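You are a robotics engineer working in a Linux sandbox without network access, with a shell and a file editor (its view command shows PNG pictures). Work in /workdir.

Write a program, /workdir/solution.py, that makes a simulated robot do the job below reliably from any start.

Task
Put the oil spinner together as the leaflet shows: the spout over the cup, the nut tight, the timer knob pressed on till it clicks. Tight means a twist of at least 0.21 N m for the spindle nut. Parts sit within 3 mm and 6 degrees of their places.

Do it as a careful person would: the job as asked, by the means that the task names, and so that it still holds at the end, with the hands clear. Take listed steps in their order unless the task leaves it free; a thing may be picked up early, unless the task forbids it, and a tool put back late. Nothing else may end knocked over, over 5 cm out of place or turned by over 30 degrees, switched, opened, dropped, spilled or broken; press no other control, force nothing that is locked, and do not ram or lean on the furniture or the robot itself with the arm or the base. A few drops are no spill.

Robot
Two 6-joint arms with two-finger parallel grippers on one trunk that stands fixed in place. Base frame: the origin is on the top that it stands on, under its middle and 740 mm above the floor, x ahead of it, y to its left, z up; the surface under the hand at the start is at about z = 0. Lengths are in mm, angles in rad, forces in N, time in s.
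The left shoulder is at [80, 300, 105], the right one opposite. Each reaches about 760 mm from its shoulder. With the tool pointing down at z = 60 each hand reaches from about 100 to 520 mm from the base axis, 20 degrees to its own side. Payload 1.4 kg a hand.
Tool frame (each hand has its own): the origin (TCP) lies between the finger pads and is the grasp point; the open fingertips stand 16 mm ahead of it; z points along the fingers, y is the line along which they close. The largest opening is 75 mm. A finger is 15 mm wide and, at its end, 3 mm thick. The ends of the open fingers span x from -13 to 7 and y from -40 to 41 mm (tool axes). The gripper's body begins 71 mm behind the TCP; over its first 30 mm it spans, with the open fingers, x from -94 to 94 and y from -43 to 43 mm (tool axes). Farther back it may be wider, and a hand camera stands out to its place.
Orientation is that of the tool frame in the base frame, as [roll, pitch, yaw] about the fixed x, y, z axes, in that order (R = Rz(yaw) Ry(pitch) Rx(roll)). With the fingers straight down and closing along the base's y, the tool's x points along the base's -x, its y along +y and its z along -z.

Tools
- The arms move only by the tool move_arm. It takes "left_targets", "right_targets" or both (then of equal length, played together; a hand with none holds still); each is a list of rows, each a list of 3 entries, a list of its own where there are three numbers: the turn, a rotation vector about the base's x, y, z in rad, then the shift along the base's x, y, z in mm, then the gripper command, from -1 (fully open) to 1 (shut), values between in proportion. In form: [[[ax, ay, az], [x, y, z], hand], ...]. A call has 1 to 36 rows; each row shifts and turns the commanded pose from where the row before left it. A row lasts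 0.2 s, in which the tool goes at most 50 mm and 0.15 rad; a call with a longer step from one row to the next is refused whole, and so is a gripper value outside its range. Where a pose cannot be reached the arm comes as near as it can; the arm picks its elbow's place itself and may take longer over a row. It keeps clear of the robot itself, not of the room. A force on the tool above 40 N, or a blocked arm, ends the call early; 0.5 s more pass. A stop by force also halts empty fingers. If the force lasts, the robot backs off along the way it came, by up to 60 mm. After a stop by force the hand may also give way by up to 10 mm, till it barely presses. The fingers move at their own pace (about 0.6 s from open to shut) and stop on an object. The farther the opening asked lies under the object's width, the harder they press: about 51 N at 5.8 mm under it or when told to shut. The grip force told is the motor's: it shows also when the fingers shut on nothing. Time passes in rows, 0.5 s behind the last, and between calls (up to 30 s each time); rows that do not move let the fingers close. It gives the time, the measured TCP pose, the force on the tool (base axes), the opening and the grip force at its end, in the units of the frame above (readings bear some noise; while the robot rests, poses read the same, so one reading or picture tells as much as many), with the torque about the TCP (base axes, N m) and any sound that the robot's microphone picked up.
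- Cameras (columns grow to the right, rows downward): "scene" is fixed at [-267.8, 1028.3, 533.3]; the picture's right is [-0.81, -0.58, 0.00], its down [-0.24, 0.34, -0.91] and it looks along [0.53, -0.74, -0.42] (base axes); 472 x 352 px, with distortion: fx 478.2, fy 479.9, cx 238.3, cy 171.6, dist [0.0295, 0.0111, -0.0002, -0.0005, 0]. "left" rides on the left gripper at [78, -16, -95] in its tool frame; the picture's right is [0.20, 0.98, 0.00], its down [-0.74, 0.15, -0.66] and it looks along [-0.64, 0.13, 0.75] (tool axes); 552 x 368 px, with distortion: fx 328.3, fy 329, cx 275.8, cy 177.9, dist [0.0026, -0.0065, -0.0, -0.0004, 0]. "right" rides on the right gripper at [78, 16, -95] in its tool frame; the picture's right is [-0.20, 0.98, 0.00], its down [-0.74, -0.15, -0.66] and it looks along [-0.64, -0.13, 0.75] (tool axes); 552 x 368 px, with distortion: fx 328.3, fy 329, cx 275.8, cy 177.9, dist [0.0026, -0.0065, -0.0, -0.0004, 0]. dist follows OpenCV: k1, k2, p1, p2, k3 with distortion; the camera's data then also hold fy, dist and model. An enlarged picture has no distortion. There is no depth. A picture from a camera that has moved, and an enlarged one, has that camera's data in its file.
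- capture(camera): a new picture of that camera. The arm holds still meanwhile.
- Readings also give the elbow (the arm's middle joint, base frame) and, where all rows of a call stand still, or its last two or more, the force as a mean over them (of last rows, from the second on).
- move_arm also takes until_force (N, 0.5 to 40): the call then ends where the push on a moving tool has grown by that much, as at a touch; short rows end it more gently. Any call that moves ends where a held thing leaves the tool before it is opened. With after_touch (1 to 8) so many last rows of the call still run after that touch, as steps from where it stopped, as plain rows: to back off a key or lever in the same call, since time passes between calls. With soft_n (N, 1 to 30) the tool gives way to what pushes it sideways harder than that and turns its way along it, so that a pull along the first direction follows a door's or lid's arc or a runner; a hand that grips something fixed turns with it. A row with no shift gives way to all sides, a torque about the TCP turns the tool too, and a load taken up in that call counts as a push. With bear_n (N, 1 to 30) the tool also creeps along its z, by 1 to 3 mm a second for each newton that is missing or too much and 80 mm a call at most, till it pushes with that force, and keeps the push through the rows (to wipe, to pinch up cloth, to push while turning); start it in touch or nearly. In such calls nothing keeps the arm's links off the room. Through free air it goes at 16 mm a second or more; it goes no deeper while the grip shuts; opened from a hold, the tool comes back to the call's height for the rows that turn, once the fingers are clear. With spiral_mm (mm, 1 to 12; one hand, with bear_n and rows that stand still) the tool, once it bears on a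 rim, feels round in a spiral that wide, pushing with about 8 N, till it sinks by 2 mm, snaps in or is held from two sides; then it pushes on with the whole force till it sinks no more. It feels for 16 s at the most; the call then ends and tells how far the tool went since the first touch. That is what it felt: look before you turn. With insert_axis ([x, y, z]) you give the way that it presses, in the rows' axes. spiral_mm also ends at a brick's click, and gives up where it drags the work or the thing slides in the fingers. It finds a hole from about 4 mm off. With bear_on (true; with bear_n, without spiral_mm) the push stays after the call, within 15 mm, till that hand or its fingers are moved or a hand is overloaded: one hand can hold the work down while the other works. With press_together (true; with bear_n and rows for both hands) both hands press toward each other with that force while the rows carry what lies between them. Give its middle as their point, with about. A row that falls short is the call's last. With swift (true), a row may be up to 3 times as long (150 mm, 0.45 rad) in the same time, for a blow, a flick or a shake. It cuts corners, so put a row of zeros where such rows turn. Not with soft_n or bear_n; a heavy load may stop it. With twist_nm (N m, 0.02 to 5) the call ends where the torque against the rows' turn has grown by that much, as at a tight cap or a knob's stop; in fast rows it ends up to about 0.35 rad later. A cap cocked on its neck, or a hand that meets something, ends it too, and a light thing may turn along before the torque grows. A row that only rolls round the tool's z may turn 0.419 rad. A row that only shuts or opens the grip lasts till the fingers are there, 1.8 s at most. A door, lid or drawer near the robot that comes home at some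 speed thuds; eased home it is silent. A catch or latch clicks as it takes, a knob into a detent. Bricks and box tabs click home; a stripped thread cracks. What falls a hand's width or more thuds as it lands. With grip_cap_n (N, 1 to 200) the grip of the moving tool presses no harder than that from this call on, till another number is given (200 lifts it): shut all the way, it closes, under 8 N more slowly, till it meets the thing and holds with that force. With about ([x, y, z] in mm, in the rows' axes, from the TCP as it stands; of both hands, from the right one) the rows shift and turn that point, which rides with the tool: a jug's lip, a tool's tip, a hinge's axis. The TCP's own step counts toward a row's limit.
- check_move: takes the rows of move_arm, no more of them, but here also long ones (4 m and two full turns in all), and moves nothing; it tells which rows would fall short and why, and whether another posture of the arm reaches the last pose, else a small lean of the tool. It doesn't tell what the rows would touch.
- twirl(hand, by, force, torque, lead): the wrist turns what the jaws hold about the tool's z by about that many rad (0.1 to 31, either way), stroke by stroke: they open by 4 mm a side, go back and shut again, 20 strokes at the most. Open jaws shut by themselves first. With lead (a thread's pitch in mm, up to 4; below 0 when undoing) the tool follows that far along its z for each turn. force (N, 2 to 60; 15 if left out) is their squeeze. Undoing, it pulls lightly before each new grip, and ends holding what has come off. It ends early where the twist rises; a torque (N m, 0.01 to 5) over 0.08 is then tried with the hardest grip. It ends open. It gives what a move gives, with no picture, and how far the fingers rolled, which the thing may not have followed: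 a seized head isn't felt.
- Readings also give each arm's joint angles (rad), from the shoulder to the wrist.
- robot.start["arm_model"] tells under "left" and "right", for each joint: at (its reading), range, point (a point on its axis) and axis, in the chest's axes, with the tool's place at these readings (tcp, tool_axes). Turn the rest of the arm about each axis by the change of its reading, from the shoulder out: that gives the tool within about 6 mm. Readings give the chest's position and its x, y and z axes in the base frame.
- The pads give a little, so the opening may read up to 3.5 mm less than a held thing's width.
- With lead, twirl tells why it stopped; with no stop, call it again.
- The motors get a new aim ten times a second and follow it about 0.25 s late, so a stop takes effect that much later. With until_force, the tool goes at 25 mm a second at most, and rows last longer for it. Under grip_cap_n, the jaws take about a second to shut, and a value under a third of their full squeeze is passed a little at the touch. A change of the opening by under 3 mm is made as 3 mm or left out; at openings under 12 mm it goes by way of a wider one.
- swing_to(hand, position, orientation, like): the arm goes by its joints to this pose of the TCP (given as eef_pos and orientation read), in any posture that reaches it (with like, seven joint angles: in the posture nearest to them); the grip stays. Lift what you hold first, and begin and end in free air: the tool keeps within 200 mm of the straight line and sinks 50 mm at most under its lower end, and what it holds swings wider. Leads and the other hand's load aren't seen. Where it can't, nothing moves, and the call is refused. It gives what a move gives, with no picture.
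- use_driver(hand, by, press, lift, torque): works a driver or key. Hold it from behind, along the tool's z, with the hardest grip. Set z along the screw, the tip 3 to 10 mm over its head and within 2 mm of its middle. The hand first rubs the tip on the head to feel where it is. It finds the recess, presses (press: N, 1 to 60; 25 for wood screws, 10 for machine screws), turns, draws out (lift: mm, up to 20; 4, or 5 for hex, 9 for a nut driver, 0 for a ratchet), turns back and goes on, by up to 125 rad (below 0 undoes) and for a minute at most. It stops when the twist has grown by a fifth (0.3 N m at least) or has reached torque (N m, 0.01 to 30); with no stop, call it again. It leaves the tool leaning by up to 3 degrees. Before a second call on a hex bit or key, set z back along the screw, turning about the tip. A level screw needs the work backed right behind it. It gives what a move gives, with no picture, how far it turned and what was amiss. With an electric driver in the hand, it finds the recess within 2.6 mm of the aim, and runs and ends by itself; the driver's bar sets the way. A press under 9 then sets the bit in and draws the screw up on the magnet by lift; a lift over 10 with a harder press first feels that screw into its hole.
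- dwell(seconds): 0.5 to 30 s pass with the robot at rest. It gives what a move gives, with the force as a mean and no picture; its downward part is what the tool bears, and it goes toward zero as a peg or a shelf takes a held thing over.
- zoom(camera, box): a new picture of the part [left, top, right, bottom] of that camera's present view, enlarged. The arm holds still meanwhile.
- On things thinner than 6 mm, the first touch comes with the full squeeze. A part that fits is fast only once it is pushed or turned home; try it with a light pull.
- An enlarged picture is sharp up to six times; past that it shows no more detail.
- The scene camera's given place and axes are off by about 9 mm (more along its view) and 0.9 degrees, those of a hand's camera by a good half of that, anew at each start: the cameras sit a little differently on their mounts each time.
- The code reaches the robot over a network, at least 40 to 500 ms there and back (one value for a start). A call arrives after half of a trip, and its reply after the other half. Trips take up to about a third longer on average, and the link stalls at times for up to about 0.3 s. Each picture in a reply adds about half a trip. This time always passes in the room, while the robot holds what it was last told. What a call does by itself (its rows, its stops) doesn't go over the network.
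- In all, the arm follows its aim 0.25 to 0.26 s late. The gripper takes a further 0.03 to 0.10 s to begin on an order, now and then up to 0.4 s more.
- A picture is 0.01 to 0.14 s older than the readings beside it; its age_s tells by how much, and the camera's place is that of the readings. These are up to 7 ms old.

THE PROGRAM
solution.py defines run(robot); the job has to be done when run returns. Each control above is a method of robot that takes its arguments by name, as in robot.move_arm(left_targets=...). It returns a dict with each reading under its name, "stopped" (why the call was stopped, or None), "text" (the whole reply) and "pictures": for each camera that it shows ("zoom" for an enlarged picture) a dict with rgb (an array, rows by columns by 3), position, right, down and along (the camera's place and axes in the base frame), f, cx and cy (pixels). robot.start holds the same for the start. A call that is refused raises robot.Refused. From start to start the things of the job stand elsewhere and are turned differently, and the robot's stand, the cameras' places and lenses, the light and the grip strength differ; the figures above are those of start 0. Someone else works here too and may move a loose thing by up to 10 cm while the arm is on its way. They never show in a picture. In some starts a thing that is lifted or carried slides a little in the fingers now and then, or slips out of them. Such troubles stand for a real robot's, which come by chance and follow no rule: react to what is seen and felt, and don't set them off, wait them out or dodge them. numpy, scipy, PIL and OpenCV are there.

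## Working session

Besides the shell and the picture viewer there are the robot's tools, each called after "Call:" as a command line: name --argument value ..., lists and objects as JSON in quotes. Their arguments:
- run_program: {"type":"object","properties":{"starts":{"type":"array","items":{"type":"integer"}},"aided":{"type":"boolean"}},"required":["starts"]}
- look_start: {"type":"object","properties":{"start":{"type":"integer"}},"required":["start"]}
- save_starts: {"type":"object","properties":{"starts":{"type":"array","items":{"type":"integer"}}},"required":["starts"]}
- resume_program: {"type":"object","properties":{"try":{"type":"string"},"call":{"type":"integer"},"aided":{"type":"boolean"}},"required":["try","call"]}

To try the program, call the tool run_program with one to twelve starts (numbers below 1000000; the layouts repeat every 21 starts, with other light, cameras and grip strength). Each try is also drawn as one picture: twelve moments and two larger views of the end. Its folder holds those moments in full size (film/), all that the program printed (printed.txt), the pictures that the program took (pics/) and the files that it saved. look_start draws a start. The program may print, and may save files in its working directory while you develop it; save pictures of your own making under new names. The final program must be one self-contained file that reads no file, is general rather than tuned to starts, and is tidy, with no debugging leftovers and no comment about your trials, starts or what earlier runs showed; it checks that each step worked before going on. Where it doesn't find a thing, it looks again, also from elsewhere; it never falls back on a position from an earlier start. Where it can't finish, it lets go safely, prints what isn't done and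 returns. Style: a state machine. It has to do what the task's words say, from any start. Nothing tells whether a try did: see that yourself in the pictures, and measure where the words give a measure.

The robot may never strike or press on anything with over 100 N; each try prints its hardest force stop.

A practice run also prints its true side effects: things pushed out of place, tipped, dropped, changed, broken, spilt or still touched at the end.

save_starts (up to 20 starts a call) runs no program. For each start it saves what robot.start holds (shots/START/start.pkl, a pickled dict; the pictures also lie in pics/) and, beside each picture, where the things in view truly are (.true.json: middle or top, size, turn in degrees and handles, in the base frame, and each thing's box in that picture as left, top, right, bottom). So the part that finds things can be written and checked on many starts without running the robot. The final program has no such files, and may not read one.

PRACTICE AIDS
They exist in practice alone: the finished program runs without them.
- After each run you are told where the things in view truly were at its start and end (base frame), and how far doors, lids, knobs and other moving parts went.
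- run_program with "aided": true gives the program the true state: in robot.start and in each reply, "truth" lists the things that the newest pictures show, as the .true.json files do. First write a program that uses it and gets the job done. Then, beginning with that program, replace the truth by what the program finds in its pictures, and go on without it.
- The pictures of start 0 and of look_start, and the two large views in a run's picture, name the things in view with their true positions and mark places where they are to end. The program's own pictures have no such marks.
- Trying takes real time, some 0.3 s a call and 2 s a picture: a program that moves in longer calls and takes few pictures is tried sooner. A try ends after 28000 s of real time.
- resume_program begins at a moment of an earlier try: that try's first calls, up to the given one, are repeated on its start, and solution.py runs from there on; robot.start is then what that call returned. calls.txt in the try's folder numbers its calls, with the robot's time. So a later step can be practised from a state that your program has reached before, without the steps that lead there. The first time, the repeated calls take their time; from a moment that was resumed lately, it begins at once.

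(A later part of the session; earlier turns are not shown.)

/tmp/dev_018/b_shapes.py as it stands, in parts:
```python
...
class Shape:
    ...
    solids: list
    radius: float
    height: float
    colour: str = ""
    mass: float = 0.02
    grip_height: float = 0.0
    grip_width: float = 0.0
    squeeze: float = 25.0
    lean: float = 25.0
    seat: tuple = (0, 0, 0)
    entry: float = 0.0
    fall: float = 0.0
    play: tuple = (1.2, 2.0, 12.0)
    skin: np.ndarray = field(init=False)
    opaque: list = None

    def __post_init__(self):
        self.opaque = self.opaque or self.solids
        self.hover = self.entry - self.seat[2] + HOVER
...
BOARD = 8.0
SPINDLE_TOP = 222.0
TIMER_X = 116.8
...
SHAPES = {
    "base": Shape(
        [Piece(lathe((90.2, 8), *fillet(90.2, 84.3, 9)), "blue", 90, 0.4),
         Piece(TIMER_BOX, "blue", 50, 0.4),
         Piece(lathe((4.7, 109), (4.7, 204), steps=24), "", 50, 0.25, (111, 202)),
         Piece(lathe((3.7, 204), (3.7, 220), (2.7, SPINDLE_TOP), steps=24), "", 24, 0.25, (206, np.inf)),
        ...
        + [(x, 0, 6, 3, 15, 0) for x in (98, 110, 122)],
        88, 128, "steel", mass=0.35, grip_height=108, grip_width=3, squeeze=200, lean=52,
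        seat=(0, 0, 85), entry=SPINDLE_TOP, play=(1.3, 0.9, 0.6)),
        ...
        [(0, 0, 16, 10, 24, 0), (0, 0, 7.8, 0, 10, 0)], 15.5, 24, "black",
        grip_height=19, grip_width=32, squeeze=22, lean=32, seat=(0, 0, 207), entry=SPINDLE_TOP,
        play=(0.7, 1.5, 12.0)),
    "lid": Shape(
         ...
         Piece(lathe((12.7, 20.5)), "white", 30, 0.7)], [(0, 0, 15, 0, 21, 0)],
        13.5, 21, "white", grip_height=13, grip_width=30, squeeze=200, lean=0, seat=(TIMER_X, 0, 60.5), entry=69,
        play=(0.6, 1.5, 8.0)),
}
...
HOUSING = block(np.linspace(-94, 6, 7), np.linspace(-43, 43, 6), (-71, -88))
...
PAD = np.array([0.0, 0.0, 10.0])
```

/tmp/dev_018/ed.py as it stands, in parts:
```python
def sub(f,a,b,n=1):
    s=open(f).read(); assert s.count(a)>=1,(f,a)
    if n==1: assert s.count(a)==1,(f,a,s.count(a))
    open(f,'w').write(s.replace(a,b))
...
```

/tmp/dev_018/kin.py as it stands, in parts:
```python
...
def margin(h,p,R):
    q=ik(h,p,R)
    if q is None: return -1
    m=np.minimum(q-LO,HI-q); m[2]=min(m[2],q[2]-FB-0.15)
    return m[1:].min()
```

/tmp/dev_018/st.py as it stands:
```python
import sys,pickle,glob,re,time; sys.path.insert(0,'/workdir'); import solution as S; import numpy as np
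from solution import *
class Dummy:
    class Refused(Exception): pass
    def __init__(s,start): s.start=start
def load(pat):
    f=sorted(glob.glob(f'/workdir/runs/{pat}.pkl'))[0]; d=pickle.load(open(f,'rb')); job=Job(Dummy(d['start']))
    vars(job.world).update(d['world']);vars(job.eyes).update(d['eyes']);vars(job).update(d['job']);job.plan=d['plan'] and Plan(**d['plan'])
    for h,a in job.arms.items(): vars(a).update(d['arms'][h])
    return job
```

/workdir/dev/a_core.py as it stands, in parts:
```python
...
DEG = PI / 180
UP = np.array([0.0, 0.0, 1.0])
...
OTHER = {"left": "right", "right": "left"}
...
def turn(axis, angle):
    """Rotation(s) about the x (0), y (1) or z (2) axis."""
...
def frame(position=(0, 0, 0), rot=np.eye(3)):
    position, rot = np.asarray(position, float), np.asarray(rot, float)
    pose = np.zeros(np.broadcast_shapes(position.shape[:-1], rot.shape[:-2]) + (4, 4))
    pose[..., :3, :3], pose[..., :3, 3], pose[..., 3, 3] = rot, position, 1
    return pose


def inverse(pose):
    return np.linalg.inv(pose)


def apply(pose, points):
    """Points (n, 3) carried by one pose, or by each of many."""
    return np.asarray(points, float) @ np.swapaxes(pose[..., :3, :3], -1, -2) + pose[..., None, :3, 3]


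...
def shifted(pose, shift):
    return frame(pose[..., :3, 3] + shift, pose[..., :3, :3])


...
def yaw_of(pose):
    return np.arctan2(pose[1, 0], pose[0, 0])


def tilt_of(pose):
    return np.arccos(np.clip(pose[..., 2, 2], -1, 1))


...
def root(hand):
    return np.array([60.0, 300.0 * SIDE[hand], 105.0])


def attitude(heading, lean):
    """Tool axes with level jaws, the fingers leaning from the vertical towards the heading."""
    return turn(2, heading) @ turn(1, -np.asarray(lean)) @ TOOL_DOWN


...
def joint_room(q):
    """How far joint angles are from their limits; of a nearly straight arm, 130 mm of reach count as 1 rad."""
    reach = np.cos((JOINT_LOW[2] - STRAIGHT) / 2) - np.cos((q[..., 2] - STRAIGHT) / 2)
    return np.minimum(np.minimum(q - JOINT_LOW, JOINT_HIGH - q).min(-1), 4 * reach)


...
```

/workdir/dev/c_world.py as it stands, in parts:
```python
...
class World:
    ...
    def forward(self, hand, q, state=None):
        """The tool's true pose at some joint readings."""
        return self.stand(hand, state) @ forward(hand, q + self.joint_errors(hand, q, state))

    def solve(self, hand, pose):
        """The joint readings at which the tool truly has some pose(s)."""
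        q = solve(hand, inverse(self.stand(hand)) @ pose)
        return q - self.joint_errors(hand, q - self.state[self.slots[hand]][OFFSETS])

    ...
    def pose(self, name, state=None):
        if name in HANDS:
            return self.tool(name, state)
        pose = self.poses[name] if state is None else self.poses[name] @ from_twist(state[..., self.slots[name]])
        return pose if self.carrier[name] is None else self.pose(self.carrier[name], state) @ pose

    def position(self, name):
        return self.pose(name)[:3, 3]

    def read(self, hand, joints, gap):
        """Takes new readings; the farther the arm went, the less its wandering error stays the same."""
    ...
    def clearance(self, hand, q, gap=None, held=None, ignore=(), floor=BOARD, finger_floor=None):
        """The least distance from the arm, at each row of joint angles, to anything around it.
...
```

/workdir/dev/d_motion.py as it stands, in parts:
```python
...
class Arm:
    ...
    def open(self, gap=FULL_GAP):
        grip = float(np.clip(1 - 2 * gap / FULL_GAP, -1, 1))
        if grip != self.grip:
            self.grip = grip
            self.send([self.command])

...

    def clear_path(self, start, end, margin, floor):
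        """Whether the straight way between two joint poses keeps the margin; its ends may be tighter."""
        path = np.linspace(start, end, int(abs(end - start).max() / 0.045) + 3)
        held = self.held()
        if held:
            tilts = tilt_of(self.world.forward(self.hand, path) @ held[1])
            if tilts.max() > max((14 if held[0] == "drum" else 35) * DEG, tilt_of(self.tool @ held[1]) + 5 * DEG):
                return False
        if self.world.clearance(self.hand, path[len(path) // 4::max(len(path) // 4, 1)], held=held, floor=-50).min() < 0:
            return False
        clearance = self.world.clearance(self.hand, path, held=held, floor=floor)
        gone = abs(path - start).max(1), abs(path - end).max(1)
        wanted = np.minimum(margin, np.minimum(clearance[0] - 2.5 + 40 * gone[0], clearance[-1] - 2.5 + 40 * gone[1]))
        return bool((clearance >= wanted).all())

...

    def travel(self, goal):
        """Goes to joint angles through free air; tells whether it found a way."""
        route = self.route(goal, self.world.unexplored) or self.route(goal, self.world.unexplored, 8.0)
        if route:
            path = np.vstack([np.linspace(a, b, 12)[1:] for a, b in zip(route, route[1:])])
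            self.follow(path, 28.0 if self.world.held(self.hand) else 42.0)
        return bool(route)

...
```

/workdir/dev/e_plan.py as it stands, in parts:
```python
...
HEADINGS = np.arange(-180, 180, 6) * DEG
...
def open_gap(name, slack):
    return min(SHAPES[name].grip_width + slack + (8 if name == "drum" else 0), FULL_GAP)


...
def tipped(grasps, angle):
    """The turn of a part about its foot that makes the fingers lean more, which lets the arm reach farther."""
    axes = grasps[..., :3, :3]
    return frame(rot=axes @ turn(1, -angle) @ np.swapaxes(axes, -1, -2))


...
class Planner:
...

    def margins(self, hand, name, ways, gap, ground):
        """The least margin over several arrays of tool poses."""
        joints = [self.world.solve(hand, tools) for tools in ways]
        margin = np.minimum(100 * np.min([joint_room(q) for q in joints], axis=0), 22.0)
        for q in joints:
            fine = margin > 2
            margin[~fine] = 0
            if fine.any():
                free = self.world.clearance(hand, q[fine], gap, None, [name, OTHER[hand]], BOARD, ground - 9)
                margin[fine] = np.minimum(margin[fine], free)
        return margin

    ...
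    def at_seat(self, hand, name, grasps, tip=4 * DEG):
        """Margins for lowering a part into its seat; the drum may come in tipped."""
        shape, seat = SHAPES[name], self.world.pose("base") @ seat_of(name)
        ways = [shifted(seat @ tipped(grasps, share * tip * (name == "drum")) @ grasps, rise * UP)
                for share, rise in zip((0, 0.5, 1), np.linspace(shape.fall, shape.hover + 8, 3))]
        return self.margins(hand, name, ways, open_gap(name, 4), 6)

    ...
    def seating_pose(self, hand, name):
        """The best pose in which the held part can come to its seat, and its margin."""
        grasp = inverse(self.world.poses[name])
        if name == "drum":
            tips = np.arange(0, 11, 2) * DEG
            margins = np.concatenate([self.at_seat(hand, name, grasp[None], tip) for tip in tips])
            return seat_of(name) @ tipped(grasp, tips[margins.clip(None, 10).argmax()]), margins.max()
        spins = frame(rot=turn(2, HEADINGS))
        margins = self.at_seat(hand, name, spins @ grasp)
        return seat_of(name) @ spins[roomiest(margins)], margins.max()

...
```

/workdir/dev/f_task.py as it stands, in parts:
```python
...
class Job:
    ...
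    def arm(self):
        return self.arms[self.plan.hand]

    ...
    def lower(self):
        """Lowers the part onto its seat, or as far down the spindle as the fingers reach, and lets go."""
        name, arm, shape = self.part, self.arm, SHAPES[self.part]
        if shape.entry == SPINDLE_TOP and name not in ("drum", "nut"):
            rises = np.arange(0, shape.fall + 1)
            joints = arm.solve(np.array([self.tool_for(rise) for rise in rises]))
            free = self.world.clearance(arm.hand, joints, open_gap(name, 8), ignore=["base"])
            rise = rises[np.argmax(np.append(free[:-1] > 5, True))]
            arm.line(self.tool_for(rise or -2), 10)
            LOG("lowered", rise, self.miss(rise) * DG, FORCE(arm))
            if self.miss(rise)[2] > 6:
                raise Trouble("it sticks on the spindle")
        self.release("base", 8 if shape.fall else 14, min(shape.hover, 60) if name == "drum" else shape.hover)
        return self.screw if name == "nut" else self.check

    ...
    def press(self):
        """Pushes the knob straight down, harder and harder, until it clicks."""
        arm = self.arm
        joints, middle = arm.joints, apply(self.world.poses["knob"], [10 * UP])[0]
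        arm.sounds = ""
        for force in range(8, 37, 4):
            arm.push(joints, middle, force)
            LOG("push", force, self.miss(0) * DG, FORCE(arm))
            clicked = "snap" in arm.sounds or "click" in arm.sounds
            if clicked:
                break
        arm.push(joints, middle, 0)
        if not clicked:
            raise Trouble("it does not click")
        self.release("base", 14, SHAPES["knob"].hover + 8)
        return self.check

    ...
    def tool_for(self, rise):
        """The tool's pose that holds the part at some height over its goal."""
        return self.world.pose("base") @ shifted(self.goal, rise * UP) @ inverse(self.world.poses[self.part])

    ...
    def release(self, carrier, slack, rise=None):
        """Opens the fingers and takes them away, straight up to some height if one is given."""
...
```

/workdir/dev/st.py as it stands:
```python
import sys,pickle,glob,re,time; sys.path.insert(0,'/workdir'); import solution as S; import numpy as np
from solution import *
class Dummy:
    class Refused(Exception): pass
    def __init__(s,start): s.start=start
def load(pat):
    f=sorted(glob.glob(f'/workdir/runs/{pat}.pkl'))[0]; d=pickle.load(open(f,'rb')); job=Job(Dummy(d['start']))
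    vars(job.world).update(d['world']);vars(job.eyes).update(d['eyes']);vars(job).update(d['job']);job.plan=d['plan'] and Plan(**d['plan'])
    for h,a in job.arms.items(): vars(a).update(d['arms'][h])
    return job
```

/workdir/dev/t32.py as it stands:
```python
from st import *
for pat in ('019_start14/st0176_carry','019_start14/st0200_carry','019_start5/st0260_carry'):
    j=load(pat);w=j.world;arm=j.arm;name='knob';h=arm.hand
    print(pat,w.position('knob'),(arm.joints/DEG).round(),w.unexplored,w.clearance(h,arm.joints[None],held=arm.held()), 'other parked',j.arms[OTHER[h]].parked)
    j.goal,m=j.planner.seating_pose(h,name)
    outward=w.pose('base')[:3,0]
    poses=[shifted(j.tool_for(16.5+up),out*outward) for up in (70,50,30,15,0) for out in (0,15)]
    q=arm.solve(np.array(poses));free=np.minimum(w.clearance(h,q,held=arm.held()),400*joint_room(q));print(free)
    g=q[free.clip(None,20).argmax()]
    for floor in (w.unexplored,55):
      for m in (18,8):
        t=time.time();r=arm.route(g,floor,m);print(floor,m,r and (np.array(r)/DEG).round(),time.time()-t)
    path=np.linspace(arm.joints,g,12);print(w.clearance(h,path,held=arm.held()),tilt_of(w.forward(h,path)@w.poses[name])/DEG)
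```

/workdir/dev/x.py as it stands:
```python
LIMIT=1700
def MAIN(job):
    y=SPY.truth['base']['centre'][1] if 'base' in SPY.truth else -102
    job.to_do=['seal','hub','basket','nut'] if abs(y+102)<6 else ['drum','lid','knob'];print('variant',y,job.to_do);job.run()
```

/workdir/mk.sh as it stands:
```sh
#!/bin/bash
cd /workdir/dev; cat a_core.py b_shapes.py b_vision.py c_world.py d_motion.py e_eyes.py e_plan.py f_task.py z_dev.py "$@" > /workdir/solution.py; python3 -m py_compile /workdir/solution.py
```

```bash
cd /workdir/dev; cat > t33.py <<'E'
from st import *
for pat in sys.argv[1:]:
    j=load(pat);w=j.world;name='knob';print(pat,w.position('base'),yaw_of(w.pose('base'))/DEG)
    leans=np.arange(-60,-9,5);H=np.arange(-100,-40,2)
    lean,heading=np.meshgrid(leans*DEG,H*DEG,indexing='ij')
    g=frame(13*UP,attitude(heading,lean))@frame(-PAD)
    seat=frame(apply(w.pose('base'),[SHAPES['knob'].seat])[0])
    for h in ['right']:
        print(h,'heading -100..-42: room | clearance | without leaflet | without drum')
        for i,l in enumerate(leans):
            qs=[w.solve(h,shifted(seat@g[i],r*UP)) for r in (0,17)]
            room=np.min([joint_room(q) for q in qs],0)*100
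            f=lambda ig:np.min([w.clearance(h,q,34,None,[name,OTHER[h]]+ig,BOARD,-3) for q in qs],0)
            cl=f([]);S.LEAFLET_X=900;c2=f([]);c3=f(['drum']);S.LEAFLET_X=535
            s=lambda v:''.join('.' if c<0 else '%x'%min(int(c),15) for c in v)
            print(f'{l:4d}',s(room),s(cl),s(c2),s(c3))
E
OMP_NUM_THREADS=1 python3 t33.py 019_start14/st0139* 019_start5/st0244*; python3 - <<'E'
import json,glob
for s in [0,1,2,3,5,6,7,8,10,13,14,15,17,18,19]:
    th={}
    for f in glob.glob(f'/workdir/shots/{s}/pics/*.true.json'):
        d=json.load(open(f))
        for t in (d if isinstance(d,list) else d.get('things',d.get('truth',[]))): th[t['name']]=t
    print(s,[(n,t['centre'],t['size'],t['yaw']) for n,t in th.items() if 'leaf' in n or 'base' in n or 'stand' in n])
E
```

```text
019_start14/st0139* [ 346.1 -126.     0. ] -3.827400909759854
right heading -100..-42: room | clearance | without leaflet | without drum
 -60 fffffffffffe6................. .....131...................... .....133333333333333.......... ..012333333333333333ffffffffff
 -55 ffffffffffffb4................ .....0244..................... .....024544444444444.......... ..0124555444444444444fffffffff
 -50 ffffffffffffe82............... ......02441................... ......024444444444444......... .013345554444444444444ffffffdc
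 -45 fffffffffffffb50.............. .......013440................. .......013444444444444........ .013445554444444444444fedba864
 -40 fffffffffffffd83.............. .........13444................ .........1344444444444........ 01234444444444444444445975420.
 -35 fffffffffffffea51............. ..........0234441............. ..........0234444444445....... 02344444444444444444445420....
 -30 ffffffffffffffb73............. ............12444440.......... ............124444444553...... 123444444444444444444553......
 -25 ffffffffffffffc952............ ..............124444452....... ..............12444445552..... 2334444444444444444445552.....
 -20 ffffffffffffffc9741........... ................0234555564.... ................0234555564.... 23444444444444444444555564....
 -15 dffffffffffffeca8531.......... ..................012455420... ..................012455420... 344444444333444444455555420...
 -10 aefffffffffffdba86531......... .....................0131..... .....................0131..... 3444444433333344444555531.....
019_start5/st0244* [361.7  65.4   0. ] -10.212208359246763
right heading -100..-42: room | clearance | without leaflet | without drum
 -60 .........28ffffa2............. ...1333333.................... ...13333333333333............. 13333333333333333ffffffffffffe
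 -55 .........5bffff80............. ....1344444................... ....1344444444444............. 13455544444444444fffffffffffff
 -50 ........27cfffc5.............. .....1344444.................. .....134444444444............. 33455444444444444fffffffffffdb
 -45 ........38dffe82.............. ......13444440................ ......1344444444.............. 34444444444444444ffffffffdb975
 -40 ........49dffa4............... .......02444443............... .......024444444.............. 3444444444444444fffffffda86432
 -35 .......048dfa50............... .........134444............... .........134444............... 4444444444444444bdfffeb8654310
 -30 ........48c940................ ..........0134................ ..........0134................ 444444444444444789bcb87542....
 -25 ........3762.................. ............0................. ............0................. 4444444444444.112457653.......
 -20 ........22.................... .............................. .............................. 44444444444...0...131.........
 -15 .............................. .............................. .............................. 44444333......................
 -10 .............................. .............................. .............................. 444...........................
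0 [('spinner motor base', [305.0, 169.0, 111.0], [313.0, 184.0, 222.0], 4.0), ('leaflet', [645.0, 180.0, 133.0], [420.0, 193.0, 265.0], -90.0)]
1 [('spinner motor base', [342.0, 192.0, 111.0], [313.0, 184.0, 222.0], -93.0), ('leaflet', [595.0, 180.0, 133.0], [420.0, 193.0, 265.0], -90.0)]
2 [('spinner motor base', [291.0, 181.0, 111.0], [313.0, 184.0, 222.0], -169.0), ('leaflet', [645.0, 180.0, 133.0], [420.0, 193.0, 265.0], -90.0)]
3 [('spinner motor base', [291.0, -102.0, 111.0], [313.0, 184.0, 222.0], 160.0), ('leaflet', [645.0, -120.0, 133.0], [420.0, 193.0, 265.0], -90.0)]
5 [('spinner motor base', [355.0, 68.0, 111.0], [313.0, 184.0, 222.0], -10.0), ('leaflet', [645.0, 80.0, 133.0], [420.0, 193.0, 265.0], -90.0)]
6 [('spinner motor base', [394.0, 172.0, 111.0], [313.0, 184.0, 222.0], -92.0)]
7 [('spinner motor base', [244.0, 56.0, 111.0], [313.0, 184.0, 222.0], -163.0), ('leaflet', [645.0, 80.0, 133.0], [420.0, 193.0, 265.0], -90.0)]
8 [('spinner motor base', [370.0, 180.0, 111.0], [313.0, 184.0, 222.0], -90.0), ('leaflet', [645.0, 180.0, 133.0], [420.0, 193.0, 265.0], -90.0)]
10 [('spinner motor base', [292.0, -139.0, 111.0], [313.0, 184.0, 222.0], 13.0), ('leaflet', [645.0, -120.0, 133.0], [420.0, 193.0, 265.0], -90.0)]
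13 [('spinner motor base', [357.0, -27.0, 111.0], [313.0, 184.0, 222.0], -86.0), ('leaflet', [645.0, -20.0, 133.0], [420.0, 193.0, 265.0], -90.0)]
14 [('spinner motor base', [337.0, -125.0, 111.0], [313.0, 184.0, 222.0], -4.0), ('leaflet', [645.0, -120.0, 133.0], [420.0, 193.0, 265.0], -90.0)]
15 [('spinner motor base', [322.0, 124.0, 111.0], [313.0, 184.0, 222.0], 0.0)]
17 [('spinner motor base', [246.0, -15.0, 111.0], [313.0, 184.0, 222.0], 159.0), ('leaflet', [645.0, -20.0, 133.0], [420.0, 193.0, 265.0], -90.0)]
18 [('spinner motor base', [337.0, -43.0, 111.0], [313.0, 184.0, 222.0], 172.0), ('leaflet', [645.0, -20.0, 133.0], [420.0, 193.0, 265.0], -90.0)]
19 [('spinner motor base', [338.0, 182.0, 111.0], [313.0, 184.0, 222.0], -96.0), ('leaflet', [645.0, 180.0, 133.0], [420.0, 193.0, 265.0], -90.0)]
```

```bash
cd /workdir/dev; cat ed.py; cp -r /workdir/dev /tmp/dev_019; cat > /tmp/e1.py <<'E'
import sys; sys.path.insert(0,'/workdir/dev')
from ed import *
import re
s=open('d_motion.py').read()
a=s.index('    def clear_path(');b=s.index('    def travel(')
s=s[:a]+'''    def waypoints(self, goal, floor, margin):
        """Free joint angles that may lie on a way to a goal, the shorter detours first."""
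        start, held, count = self.joints, self.held(), 1500
        swing = self.rng.uniform(min(start[0], goal[0]) - 0.4, max(start[0], goal[0]) + 0.4, count)
        reach, heading = self.rng.uniform(150, 540, count), swing + self.rng.normal(0, 0.6, count)
        places = root(self.hand) + np.column_stack([reach * np.cos(swing), reach * np.sin(swing),
                                                    self.rng.uniform(20, 340, count)])
        if held:
            rot = inverse(held[1])[:3, :3]
            rot = turn(2, heading - np.arctan2(-rot[0, 1], rot[1, 1])) @ turn(1, -self.rng.normal(0, 0.1, count)) @ rot
        else:
            rot = attitude(heading, self.rng.uniform(0, 1.3, count))
        mixes = start + self.rng.random((count, 1)) * (goal - start) + self.rng.normal(0, 0.3, (count, 6))
        vias = np.vstack([self.solve(frame(places, rot)), mixes])
        vias = vias[joint_room(vias) > 0.08]
        vias = vias[np.argsort(np.linalg.norm(vias - start, axis=1) + np.linalg.norm(vias - goal, axis=1))]
        vias = np.vstack([vias[:500], vias[500::5]])
        return vias[self.world.clearance(self.hand, vias, held=held, floor=floor) > margin + 4]

    def route(self, goal, floor, margin):
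        """Joint poses that lead to a goal and keep a margin, but for near their ends; None if none are found."""
        start, held, world = self.joints, self.held(), self.world
        ends = np.array([start, goal])
        tight = world.clearance(self.hand, ends, held=held, floor=floor) - 2.5

        def advance(begin, end):
            """How far the straight way between two joint poses is free."""
            path = np.linspace(begin, end, int(abs(end - begin).max() / 0.045) + 3)[1:]
            wanted = np.minimum(margin, (tight + 40 * abs(path[:, None] - ends).max(-1)).min(1))
            free = world.clearance(self.hand, path, held=held, floor=floor) >= wanted
            if held:
                tilts = tilt_of(world.forward(self.hand, np.vstack([start, path])) @ held[1])
                free &= tilts[1:] < max(SHAPES[held[0]].most_tilt * DEG, tilts[0] + 5 * DEG)
            return np.vstack([begin, path])[np.argmin(np.append(free, False))]

        def joined(begin, end):
            return np.allclose(advance(begin, end), end)

        def grow(tree, aim):
            branch = min(tree, key=lambda way: np.linalg.norm(way[-1] - aim))
            tree.append(branch + [advance(branch[-1], aim)])
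            return tree[-1]

        if joined(start, goal):
            return [start, goal]
        vias = self.waypoints(goal, floor, margin)
        for via in np.vstack([vias[:20], vias[20::max(len(vias) // 25, 1)]]):
            if joined(start, via) and joined(via, goal):
                return [start, via, goal]
        trees = [[start]], [[goal]]
        for index, via in enumerate(self.rng.permutation(vias)[:120]):
            first = grow(trees[index % 2], via)
            second = grow(trees[1 - index % 2], first[-1])
            if np.allclose(first[-1], second[-1]):
                way = second + first[-2::-1] if index % 2 else first + second[-2::-1]
                for here in range(len(way)):
                    skips = (there for there in range(len(way) - 1, here + 1, -1) if joined(way[here], way[there]))
                    del way[here + 1:next(skips, here + 1)]
                return way
        return None

'''+s[b:]
s=s.replace('self.route(goal, self.world.unexplored) or self.route(goal, self.world.unexplored, 8.0)','self.route(goal, self.world.unexplored, 18) or self.route(goal, self.world.unexplored, 8)')
open('d_motion.py','w').write(s)
sub('b_shapes.py','''    lean: float = 25.0
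''','''    lean: float = 25.0
    most_tilt: float = 35.0
''')
sub('b_shapes.py','squeeze=200, lean=52,','squeeze=200, lean=52, most_tilt=14,')
sub('b_shapes.py','''squeeze=200, lean=0, seat=(TIMER_X, 0, 60.5), entry=69,
        play''','''squeeze=200, lean=0, most_tilt=80,
        seat=(TIMER_X, 0, 60.5), entry=69, play''')
sub('b_shapes.py','''lean=32, seat=(0, 0, 207), entry=SPINDLE_TOP,
        play''','''lean=32, most_tilt=60,
        seat=(0, 0, 207), entry=SPINDLE_TOP, play''')
sub('e_plan.py','def margins(self, hand, name, ways, gap, ground):','def margins(self, hand, name, ways, gap, ground, allowance=0.0):')
sub('e_plan.py','np.minimum(margin[fine], free)','np.minimum(margin[fine], free + allowance)')
sub('e_plan.py','''"""Margins for lowering a part into its seat; the drum may come in tipped."""''','''"""Margins for lowering a part into its seat. The drum may come in tipped; the knob's place is always narrow."""''')
sub('e_plan.py','open_gap(name, 4), 6)','open_gap(name, 4), 6, 6 * (name == "knob"))')
sub('e_plan.py','''        spins = frame(rot=turn(2, HEADINGS))
        margins = self.at_seat''','''        spins = frame(rot=turn(2, np.arange(0, 360, 2) * DEG))
        margins = self.at_seat''')
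sub('f_task.py','self.release("base", 14, SHAPES["knob"].hover + 8)','self.release("base", 8, SHAPES["knob"].hover + 8)')
sub('f_task.py','''            joints = arm.solve(np.array([self.tool_for(rise) for rise in rises]))
            free = self.world.clearance(arm.hand, joints, open_gap(name, 8), ignore=["base"])
''','''            tools = np.array([self.tool_for(rise) for rise in rises])
            spindle = apply(inverse(tools) @ self.world.pose("base"), [SPINDLE_TOP * UP])[:, 0, 2] - HOUSING[:, 2].max()
            free = np.minimum(spindle, self.world.clearance(arm.hand, arm.solve(tools), open_gap(name, 8), ignore=["base"]))
''')
E
python3 /tmp/e1.py && cd .. && ./mk.sh x.py && cd dev && sed -i 's/r=arm.route(g,floor,m);/r=arm.route(g,floor,m);/; s/^for pat in (/for pat in ("019_start14\/st0153_carry",/' t32.py && OMP_NUM_THREADS=1 python3 t32.py
```

```text
def sub(f,a,b,n=1):
    s=open(f).read(); assert s.count(a)>=1,(f,a)
    if n==1: assert s.count(a)==1,(f,a,s.count(a))
    open(f,'w').write(s.replace(a,b))
def method(f,name,new):
    """replace a method (4-space def) by new text"""
    import re
    s=open(f).read(); m=re.search(r'^    def '+name+r'\(.*?(?=^    (?:def |@|# ----)|^\S|\Z)',s,re.S|re.M); assert m,name
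    tail=m.group(0)[len(m.group(0).rstrip('\n')):]
    open(f,'w').write(s[:m.start()]+new.strip('\n')+tail+s[m.end():])
019_start14/st0153_carry [300.9 172.5  45.1] [ 77.  57.  41.  77. -31. 101.] 84.0 [36.8] other parked True
[ -80.8 -135.3  -37.3  -71.6    0.   -27.9    5.2    0.2    5.3    8. ]
84.0 18 None 2.096555233001709
84.0 8 [[ 77.  57.  41.  77. -31. 101.]
 [ 69.  29.  40.  62.   4.   5.]
 [ 17.  28.  58.  70.  -5. -50.]
 [  6.  45.  57.  84.  29. -74.]] 0.8727405071258545
55 18 [[ 77.  57.  41.  77. -31. 101.]
 [ 51.  21.  55.  67. -13.  -2.]
 [ 23.  33.  42.  75.   9. -23.]
 [ 14.  39.  40.  80.   8. -44.]
 [  6.  45.  57.  84.  29. -74.]] 1.462284803390503
55 8 [[ 77.  57.  41.  77. -31. 101.]
 [ 75.  28.  54.  83. -37.  50.]
 [ 26.  39.  40.  55.  29. -27.]
 [  6.  45.  57.  84.  29. -74.]] 1.5533180236816406
[ 36.8  25.6  15.6   0.9  -5.8  -7.  -24.2 -30.6 -17.  -12.6  -5.1   8. ] [ 1.2  9.8 17.3 23.3 27.5 29.6 29.5 27.4 23.1 17.   9.2  0. ]
019_start14/st0176_carry [303.3 168.   42. ] [ 76.  49.  57.  65. -28. 110.] 84.0 [32.7] other parked True
[-51.  -86.7 -12.5 -40.8   5.4  -2.8   5.6  19.5   5.7   8. ]
84.0 18 [[ 76.  49.  57.  65. -28. 110.]
 [ 41.  24.  55.  76. -39.  79.]
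 [ -2.  30.  54.  79.   7. -23.]
 [  5.  44.  57.  85.  32. -76.]] 2.1959822177886963
84.0 8 [[ 76.  49.  57.  65. -28. 110.]
 [ 21.  27.  45.  78. -12.  24.]
 [ 10.  30.  54.  63.  14. -32.]
 [  5.  44.  57.  85.  32. -76.]] 1.8240997791290283
55 18 [[ 76.  49.  57.  65. -28. 110.]
 [ 53.  13.  58.  74.  -4.  11.]
 [ 23.  38.  42.  51.  22. -21.]
 [  5.  44.  57.  85.  32. -76.]] 1.0388784408569336
55 8 [[ 76.  49.  57.  65. -28. 110.]
 [ 54.  21.  46.  72.  -2.  -5.]
 [  8.  15.  53.  66.  16. -26.]
 [  5.  44.  57.  85.  32. -76.]] 1.409693717956543
[ 32.7  22.2  12.5  -8.1  -5.2  -5.  -19.7 -22.4 -22.5 -14.5  -1.5  19.5] [ 5.1 13.1 21.4 28.1 32.8 35.1 35.  32.2 27.1 19.8 10.7  0. ]
019_start14/st0200_carry [306.6 170.4  44.9] [ 76.  56.  42.  76. -29. 104.] 84.0 [36.2] other parked True
[ -71.6 -119.9  -29.6  -62.6    5.2  -20.5    5.4    7.     5.6    8. ]
84.0 18 [[ 76.  56.  42.  76. -29. 104.]
 [ 74.  37.  42.  79. -11.  26.]
 [ 33.  40.  48.  64.  16. -74.]
 [  6.  45.  57.  83.  31. -73.]] 1.0937066078186035
84.0 8 [[ 76.  56.  42.  76. -29. 104.]
 [ 58.  27.  64.  65.  -2.  -1.]
 [ 12.  30.  41.  74.  20. -64.]
 [  6.  45.  57.  83.  31. -73.]] 1.3064336776733398
55 18 [[ 76.  56.  42.  76. -29. 104.]
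 [ 51.  32.  54.  43.  -8.  32.]
 [ 60.  32.  48.  83.  18.  -5.]
 [ 19.  28.  51.  53.  20. -13.]
 [ -9.  26.  53.  67.  24. -58.]
 [  6.  45.  57.  83.  31. -73.]] 1.2294952869415283
55 8 [[ 76.  56.  42.  76. -29. 104.]
 [ 71.  31.  47.  81. -39.  14.]
 [ 26.  39.  41.  54.  30. -25.]
 [  6.  45.  57.  83.  31. -73.]] 1.438345193862915
[ 36.2  25.   15.   -1.5  -3.   -3.8 -27.1 -30.8 -17.6 -13.8  -7.6   8. ] [ 2.6 11.3 19.  25.1 29.3 31.4 31.2 28.8 24.3 17.8  9.6  0. ]
019_start5/st0260_carry [362.8  61.9 311.1] [ 70.  31.  42.  86. -50. 113.] 84.0 [46.9] other parked True
[ 6.3 21.3  6.4 21.4  6.6 18.   6.7 10.6  6.8  3.1]
84.0 18 [[  70.   31.   42.   86.  -50.  113.]
 [  32.   21.   51.   80.  -47.   76.]
 [  12.   30.   46.   80.   11.  -10.]
 [  21.   50.   48.   67.   53. -111.]] 2.086608409881592
84.0 8 [[  70.   31.   42.   86.  -50.  113.]
 [  44.   25.   44.   79.  -14.   20.]
 [  45.   31.   44.   80.  -22.   42.]
 [  10.   33.   45.   78.    2.  -41.]
 [  21.   50.   48.   67.   53. -111.]] 1.321730375289917
55 18 [[  70.   31.   42.   86.  -50.  113.]
 [  54.   19.   43.   83.  -31.   26.]
 [  35.   32.   50.   80.  -13.   13.]
 [  10.   42.   48.   83.   29.  -66.]
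 [  21.   50.   48.   67.   53. -111.]] 1.3723678588867188
55 8 [[  70.   31.   42.   86.  -50.  113.]
 [  68.   20.   45.   76.  -41.   31.]
 [  32.   40.   48.   64.  -31.   33.]
 [  28.   34.   55.   76.   -1.   11.]
 [  26.   27.   52.   72.    7.   -9.]
 [  25.   43.   45.   68.   23.  -53.]
 [  21.   50.   48.   67.   53. -111.]] 2.0547375679016113
[ 46.9   9.8  -4.7  -8.  -14.8 -22.3 -16.8 -17.5 -11.2  -5.   -1.1  21.3] [ 1.6 18.8 36.7 52.  63.6 70.  70.3 64.4 53.2 38.  19.9  0.2]
```

```bash
cd /workdir; grep -H '^real' runs/01[5-9]*/log.txt; for r in 017 018 019; do stat -c '%n birth %w mod %y' runs/${r}_*/log.txt | cut -c1-110; done; grep -h "STOP" runs/01[7-9]*/log.txt | grep -v "STOP None" | cut -c1-420 | head -8
```

```text
runs/015_start8/log.txt:real 66s (robot 65) cpu 1 calls 268 pics 0
runs/016_start0/log.txt:real 486s (robot 473) cpu 14 calls 195 pics 69
runs/016_start15/log.txt:real 212s (robot 203) cpu 10 calls 105 pics 35
runs/016_start18/log.txt:real 196s (robot 187) cpu 10 calls 93 pics 29
runs/016_start2/log.txt:real 655s (robot 637) cpu 20 calls 302 pics 77
runs/017_start0/log.txt:real 695s (robot 650) cpu 45 calls 296 pics 121
runs/017_start17/log.txt:real 1201s (robot 1052) cpu 151 calls 508 pics 196
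runs/017_start3/log.txt:real 779s (robot 719) cpu 61 calls 302 pics 119
runs/017_start8/log.txt:real 939s (robot 869) cpu 70 calls 390 pics 168
runs/018_start1/log.txt:real 1900s (robot 1806) cpu 93 calls 601 pics 224
runs/018_start10/log.txt:real 512s (robot 459) cpu 52 calls 227 pics 71
runs/018_start5/log.txt:real 1900s (robot 1829) cpu 67 calls 533 pics 157
runs/018_start8/log.txt:real 1900s (robot 1807) cpu 93 calls 523 pics 158
runs/019_start0/log.txt:real 428s (robot 393) cpu 34 calls 209 pics 86
runs/019_start1/log.txt:real 520s (robot 463) cpu 55 calls 226 pics 95
runs/019_start10/log.txt:real 563s (robot 519) cpu 41 calls 267 pics 100
runs/019_start14/log.txt:real 474s (robot 421) cpu 51 calls 236 pics 82
runs/019_start3/log.txt:real 624s (robot 573) cpu 48 calls 273 pics 106
runs/019_start5/log.txt:real 541s (robot 476) cpu 61 calls 262 pics 94
runs/017_start0/log.txt birth 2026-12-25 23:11:32.197060088 +0000 mod 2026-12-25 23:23:06.829089387 +0000
runs/017_start17/log.txt birth 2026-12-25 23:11:30.445060014 +0000 mod 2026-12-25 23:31:31.629508536 +0000
runs/017_start3/log.txt birth 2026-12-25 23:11:31.673060066 +0000 mod 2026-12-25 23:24:31.093092941 +0000
runs/017_start8/log.txt birth 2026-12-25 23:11:32.145060086 +0000 mod 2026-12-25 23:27:11.441099704 +0000
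runs/018_start1/log.txt birth 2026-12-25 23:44:20.345143101 +0000 mod 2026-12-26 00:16:00.349223240 +0000
runs/018_start10/log.txt birth 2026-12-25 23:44:19.881143082 +0000 mod 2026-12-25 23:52:51.518360053 +0000
runs/018_start5/log.txt birth 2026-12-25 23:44:21.085143133 +0000 mod 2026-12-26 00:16:01.093223272 +0000
runs/018_start8/log.txt birth 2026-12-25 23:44:20.909143125 +0000 mod 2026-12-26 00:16:00.913223264 +0000
runs/019_start0/log.txt birth 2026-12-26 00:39:31.377282755 +0000 mod 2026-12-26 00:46:39.012953605 +0000
runs/019_start1/log.txt birth 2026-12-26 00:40:13.709284541 +0000 mod 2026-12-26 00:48:54.141492587 +0000
runs/019_start10/log.txt birth 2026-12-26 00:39:53.717283697 +0000 mod 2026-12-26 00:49:16.772439354 +0000
runs/019_start14/log.txt birth 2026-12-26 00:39:27.081282574 +0000 mod 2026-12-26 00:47:21.465302583 +0000
runs/019_start3/log.txt birth 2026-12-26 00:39:32.417282799 +0000 mod 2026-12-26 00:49:56.233066528 +0000
runs/019_start5/log.txt birth 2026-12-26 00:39:58.845283914 +0000 mod 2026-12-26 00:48:59.597306722 +0000
  #298 move_arm STOP stopped in row 5 (left hand): the held thing left the tool; the commanded pose is now the measured one ['stopped in row 5 (left hand): the held thing left the tool; the commanded pose is now the measured one']
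  #364 move_arm STOP stopped in row 7 (right hand): the held thing left the tool; the commanded pose is now the measured one ['heard: thud', 'stopped in row 7 (right hand): the held thing left the tool; the commanded pose is now the measured one']
  #439 move_arm STOP stopped in row 7 (right hand): the held thing left the tool; the commanded pose is now the measured one ['stopped in row 7 (right hand): the held thing left the tool; the commanded pose is now the measured one']
  #446 move_arm STOP stopped in row 16 (left hand): the held thing left the tool; the commanded pose is now the measured one ['stopped in row 16 (left hand): the held thing left the tool; the commanded pose is now the measured one']
  #457 move_arm STOP stopped in row 19 (left hand): the held thing left the tool; the commanded pose is now the measured one ['stopped in row 19 (left hand): the held thing left the tool; the commanded pose is now the measured one']
  #489 move_arm STOP stopped in row 13 (left hand): the held thing left the tool; the commanded pose is now the measured one ['stopped in row 13 (left hand): the held thing left the tool; the commanded pose is now the measured one']
  #503 move_arm STOP stopped in row 18 (left hand): the held thing left the tool; the commanded pose is now the measured one ['stopped in row 18 (left hand): the held thing left the tool; the commanded pose is now the measured one']
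  #432 move_arm STOP stopped in row 17 (left hand): the held thing left the tool; the commanded pose is now the measured one ['stopped in row 17 (left hand): the held thing left the tool; the commanded pose is now the measured one']
```

```bash
cd /workdir; free -m; for s in 1 10; do grep -n -B14 -A6 -E "^(drum|knob): (the left arm cannot|.*blocked)" runs/019_start$s/log.txt | grep -v -E '^[0-9]+.  #[0-9]+[lr] [a-z]+ q[0-9. sn/-]+ +(err.*)?$' | cut -c1-230; echo ======; done
```

```text
               total        used        free      shared  buff/cache   available
Mem:            3984         358        3420          13         441        3626
Swap:              0           0           0
68-  settle [-0.2  0.4  0.1  0.1  0.   0.1]
70-  settle [-0.7  0.6  1.2  0.2 -0.1  0.1]
71-gap 3.6 53.8
72-gap 3.6 54.2
74-== carry drum #91 t182
75-gap 2.8 54.3
81:drum: the left arm cannot reach there
82-== recover drum #96 t193
83-gap 2.8 54.3
84-== carry drum #96 t193
85-gap 2.8 54.6
======
34-  settle [-0.6  0.3 -1.8  0.1  0.3  0.1]
35-  settle [ 0.3 -0.   0.2 -0.1  0.2  0.5]
36-gap 4.2 52.7
37-gap 4.2 53.2
39-== carry drum #78 t197
40-gap 4.1 52.7
46-  #84 move_arm STOP stopped in row 5 (left hand): the arm was blocked; the commanded pose is now the measured one ['stops so far: 1', 'stopped in row 5 (left hand): the arm was blocked; the commanded pose is now the measured on
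47:drum: the left arm stopped: stopped in row 5 (left hand): the arm was blocked; the commanded pose is now the measured one
48-== recover drum #84 t211
49-gap 4.1 53.1
50-== carry drum #84 t211
51-  #85 move_arm STOP None ['stops so far: 1']
52-gap 4.1 53.9
--
281-  #191 move_arm STOP None ['stops so far: 1']
282-  settle [ 5.7 -5.  -1.7 -2.7 -0.4  1.1]
283-  #192 move_arm STOP None ['stops so far: 1']
284-  settle [-5.3  5.  -1.5 -0.1  2.   1.9]
285-  #193 move_arm STOP None ['stops so far: 1']
292-gap 28.5 53.2
293-doubt [0.2 0.3 0.3 0.5 0.7 5.5]
294-align [ 9.1 -3.7 -2.5 -2.2  0.   2.9] 0.5 ['base', 'knob']
295:knob: the left arm cannot reach there
296-== recover knob #195 t386
297-gap 28.5 53.2
298-== carry knob #195 t386
299-  #196 move_arm STOP None ['stops so far: 1']
300-gap 28.5 52.8
======
```

```bash
cd /workdir; sed -n 74,92p runs/019_start1/log.txt | cut -c1-200; echo; sed -n 39,60p runs/019_start10/log.txt | cut -c1-200; echo;  grep -v "stops so far" runs/019_start10/log.txt | sed -n '/== carry knob/,/== press/p' | grep -v -E '^  #[0-9]+[lr] [a-z]+ q[0-9. sn/-]+ +(err.*)?$' | cut -c1-120 | head -130
```

```text
== carry drum #91 t182
gap 2.8 54.3
  #93l drum q0.81 s6 n23 8/-/8  err [-2.5  2.1 -1.2] tilt 2.2/10 yaw -5.4
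  #95l drum q0.77 s1 n24 8/-/8  err [-4.4  2.8 -1.1] tilt 2.7/10 yaw -4.6
  #96r base q0.68 s3 n114 8/-/7/5/6/-/8/7  err [-1.5 -1.   0. ] tilt 0.0/0 yaw 0.4
  #96r knob q0.94 s0 n23 10/9  err [-0.8 -0.2 -2.3] tilt 0.4/0
  #96r drum q0.90 s3 n70 9/-/9  err [-0.9  0.9 -2.4] tilt 9.5/10 yaw -3.0
drum: the left arm cannot reach there
== recover drum #96 t193
gap 2.8 54.3
== carry drum #96 t193
gap 2.8 54.6
  #98l drum q0.86 s1 n67 8/9/9  err [-1.1  2.5 -2.1] tilt 6.3/6 yaw -2.5
  #100l drum q0.84 s0 n67 8/9/8  err [-0.8  2.5 -1.9] tilt 6.3/6 yaw -2.5
  #101r base q0.64 s2 n132 7/7/6/7/5/-/8/8  err [-1.6 -0.6  0. ] tilt 0.0/0 yaw 0.4
  #101r knob q0.91 s4 n68 9/9  err [-0.3  0.2 -2.5] tilt 1.3/0
  #101r drum q0.82 s5 n59 8/-/8  err [-2.9  1.3 -1.1] tilt 6.3/6 yaw -2.4
  settle [-2.  -3.1  7.3 -1.   0.2  1.4]
  settle [-0.7 -1.  -1.5  0.5  0.8  0.4]

== carry drum #78 t197
gap 4.1 52.7
  #80l drum q0.93 s0 n30 10/-/8  err [ 1.9  0.4 -0.8] tilt 6.4/5 yaw -1.2
  #82l drum q0.94 s0 n30 10/-/9  err [ 2.1  0.4 -1.7] tilt 6.6/5 yaw -1.1
  #83r base q0.62 s7 n145 7/5/6/3/6/4/7/5  err [ 1.1  1.1 -0. ] tilt 0.0/0 yaw 0.0
  #83r drum q0.82 s2 n52 9/-/8  err [ 1.7  1.6 -2.5] tilt 5.7/5 yaw 0.8
  #83r spout q0.72 s1 n27 7 err [ 1.2  1.1 -2.6] tilt 5.5/5 yaw 0.5
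  #84 move_arm STOP stopped in row 5 (left hand): the arm was blocked; the commanded pose is now the measured one ['stops so far: 1', 'stopped in row 5 (left hand): the arm was blocked; the commanded 
drum: the left arm stopped: stopped in row 5 (left hand): the arm was blocked; the commanded pose is now the measured one
== recover drum #84 t211
gap 4.1 53.1
== carry drum #84 t211
  #85 move_arm STOP None ['stops so far: 1']
gap 4.1 53.9
  #86l drum q0.94 s0 n30 10/-/9  err [ 2.   1.8 -1.8] tilt 1.9/3 yaw 0.7
  #87 move_arm STOP None ['stops so far: 1']
  #88l drum q0.92 s0 n30 10/-/8  err [ 1.9  2.1 -2.2] tilt 1.9/3 yaw 0.7
  #89r base q0.74 s2 n106 9/7/5/-/7/4  err [ 0.6  1.  -0. ] tilt 0.0/0 yaw 0.1
  #89r drum q0.76 s1 n89 8/7/7  err [ 2.2  1.3 -2.4] tilt 1.8/3 yaw 1.2
  #89r spout q0.63 s1 n30 6 err [ 2.1  1.5 -2.3] tilt 1.7/3 yaw 0.6
  #90 move_arm STOP None ['stops so far: 1']
  settle [-0.  -1.3  2.4 -0.1 -0.1  0.1]

== carry knob #177 t360
gap 28.5 52.8
gap 28.5 53.1
== enter knob #184 t373
  settle [ 38.6 -28.5  21.4  -9.  -10.8   0. ]
  settle [ 29.  -21.   -9.8  -5.8  -6.5  -0.2]
  settle [ 23.  -17.4  27.3  -7.1  -7.7  -0.1]
  settle [-11.8   8.   -1.2   0.7   3.3   2. ]
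  settle [ 9.4 -7.5  4.8 -3.2 -1.8  1.3]
  settle [-3.   4.2  1.9 -0.3  1.3  2. ]
  settle [ 5.7 -5.  -1.7 -2.7 -0.4  1.1]
  settle [-5.3  5.  -1.5 -0.1  2.   1.9]
gap 28.5 53.2
doubt [0.2 0.3 0.3 0.5 0.7 5.5]
align [ 9.1 -3.7 -2.5 -2.2  0.   2.9] 0.5 ['base', 'knob']
knob: the left arm cannot reach there
== recover knob #195 t386
gap 28.5 53.2
== carry knob #195 t386
gap 28.5 52.8
gap 28.5 53.1
== enter knob #202 t394
  settle [-18.7  14.2  -2.1   3.8   4.8   0. ]
  settle [-18.1  14.7  -3.7   4.    4.9   0.1]
  settle [ 9.3 -7.9 10.  -2.8 -3.5 -3. ]
  settle [-7.4  5.6  3.5  0.8  1.7 -1.6]
  settle [ 2.4 -1.2 -4.7 -0.4  0.3 -1.9]
  settle [-5.6  5.6 -1.7  0.6  1.8 -1.8]
  settle [-3.6  4.2  3.7 -0.1  0.8 -1.8]
  settle [ 5.1 -2.6 -3.2 -1.2 -0.6 -2.3]
gap 28.5 52.9
doubt [0.2 0.2 0.2 0.4 0.6 4.7]
align [-4.8  7.  -2.6  1.1  2.7 -3.6] 0.4 ['base', 'knob']
  settle [-18.5  15.8  -2.8   4.1   5.3   0.4]
  settle [-12.3   9.9  -3.9   2.3   3.7   0.2]
  settle [-9.1  7.  -1.9  1.4  2.5 -1.8]
  settle [-6.3  4.6 -2.9  1.   1.6 -1.8]
  settle [-3.1  2.3  3.   0.2  0.7 -1.8]
  settle [-1.8  1.4  1.9  0.4  0.8 -1.8]
  settle [ 0.5 -0.4  1.5 -0.1  0.2 -2.1]
gap 28.5 52.8
doubt [0.2 0.2 0.2 0.4 0.5 4.4]
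align [ 1.9  0.9  3.4 -0.2  0.4 -1.8] 0.3 ['base', 'knob']
  settle [ 1.6  1.3  3.4 -0.3  0.3 -1.8]
  settle [-1.8  1.7 -2.8  0.1  1.8 -2.1]
  settle [ 1.6 -1.1  1.9 -0.8  0.3 -3.4]
  settle [ 0.7 -0.3  0.9 -0.8  0.1 -3.9]
  settle [-1.   1.  -0.2 -0.7  0.1 -4.8]
  settle [-0.5  1.  -1.5 -0.1  1.3 -3.1]
  settle [ 5.2 -3.6 13.2 -2.  -1.6 -3.8]
  settle [-3.   1.2 -4.4  0.1  2.1 -3.2]
gap 28.5 53.0
doubt [0.2 0.2 0.2 0.3 0.4 4.2]
align [ 1.7 -1.3  7.4 -1.3 -0.  -3.7] 0.4 ['base', 'knob']
  settle [-4.   1.  -5.6  0.6  1.   0.1]
  settle [-2.1  1.5 -4.3  0.6  0.  -0.1]
  settle [ 1.4 -0.5  7.1 -0.2 -1.2  0.1]
  settle [-1.5  1.3 -2.2  0.2 -0.8 -1.4]
  settle [-0.8  1.4  1.2  0.9  0.5  0.8]
  settle [-0.2  0.  -5.7  0.8  0.3 -0.3]
  settle [-0.9  1.6 -3.9  0.9  0.2 -0.7]
  settle [ 2.2 -0.8  8.4 -0.5 -1.  -0.7]
gap 28.5 53.2
doubt [0.2 0.2 0.2 0.3 0.4 4. ]
align [-4.3  3.  -6.5  0.5  2.  -0.8] 0.3 ['base', 'knob']
  settle [-0.7  1.6 -5.4  0.4  0.7  0.1]
  settle [ 0.7  1.  -2.7 -0.2 -0.3 -0.6]
  settle [ 0.2  0.3 -5.4 -0.1  0.4 -0.2]
  settle [ 1.7 -0.1 -1.6 -0.6 -0.5 -0.6]
  settle [-0.7  0.6 -0.5 -0.3 -0.  -0.6]
  settle [ 0.3  0.  -0.1  0.1  0.7  0.6]
gap 28.5 52.9
doubt [0.2 0.2 0.2 0.3 0.4 3.8]
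align [ 0.7  0.3 -1.   0.3  0.7  1. ] 0.3 ['base', 'knob']
descend -0.5 [1.6 0.  0.8 0.2 0.6 1.1] F[ 4.5 -2.2  1.2] T[-1.  2.  0.]
entered [ 1.2 -0.1 -9.3  0.4  0.7  1.4]
== press knob #254 t452
```

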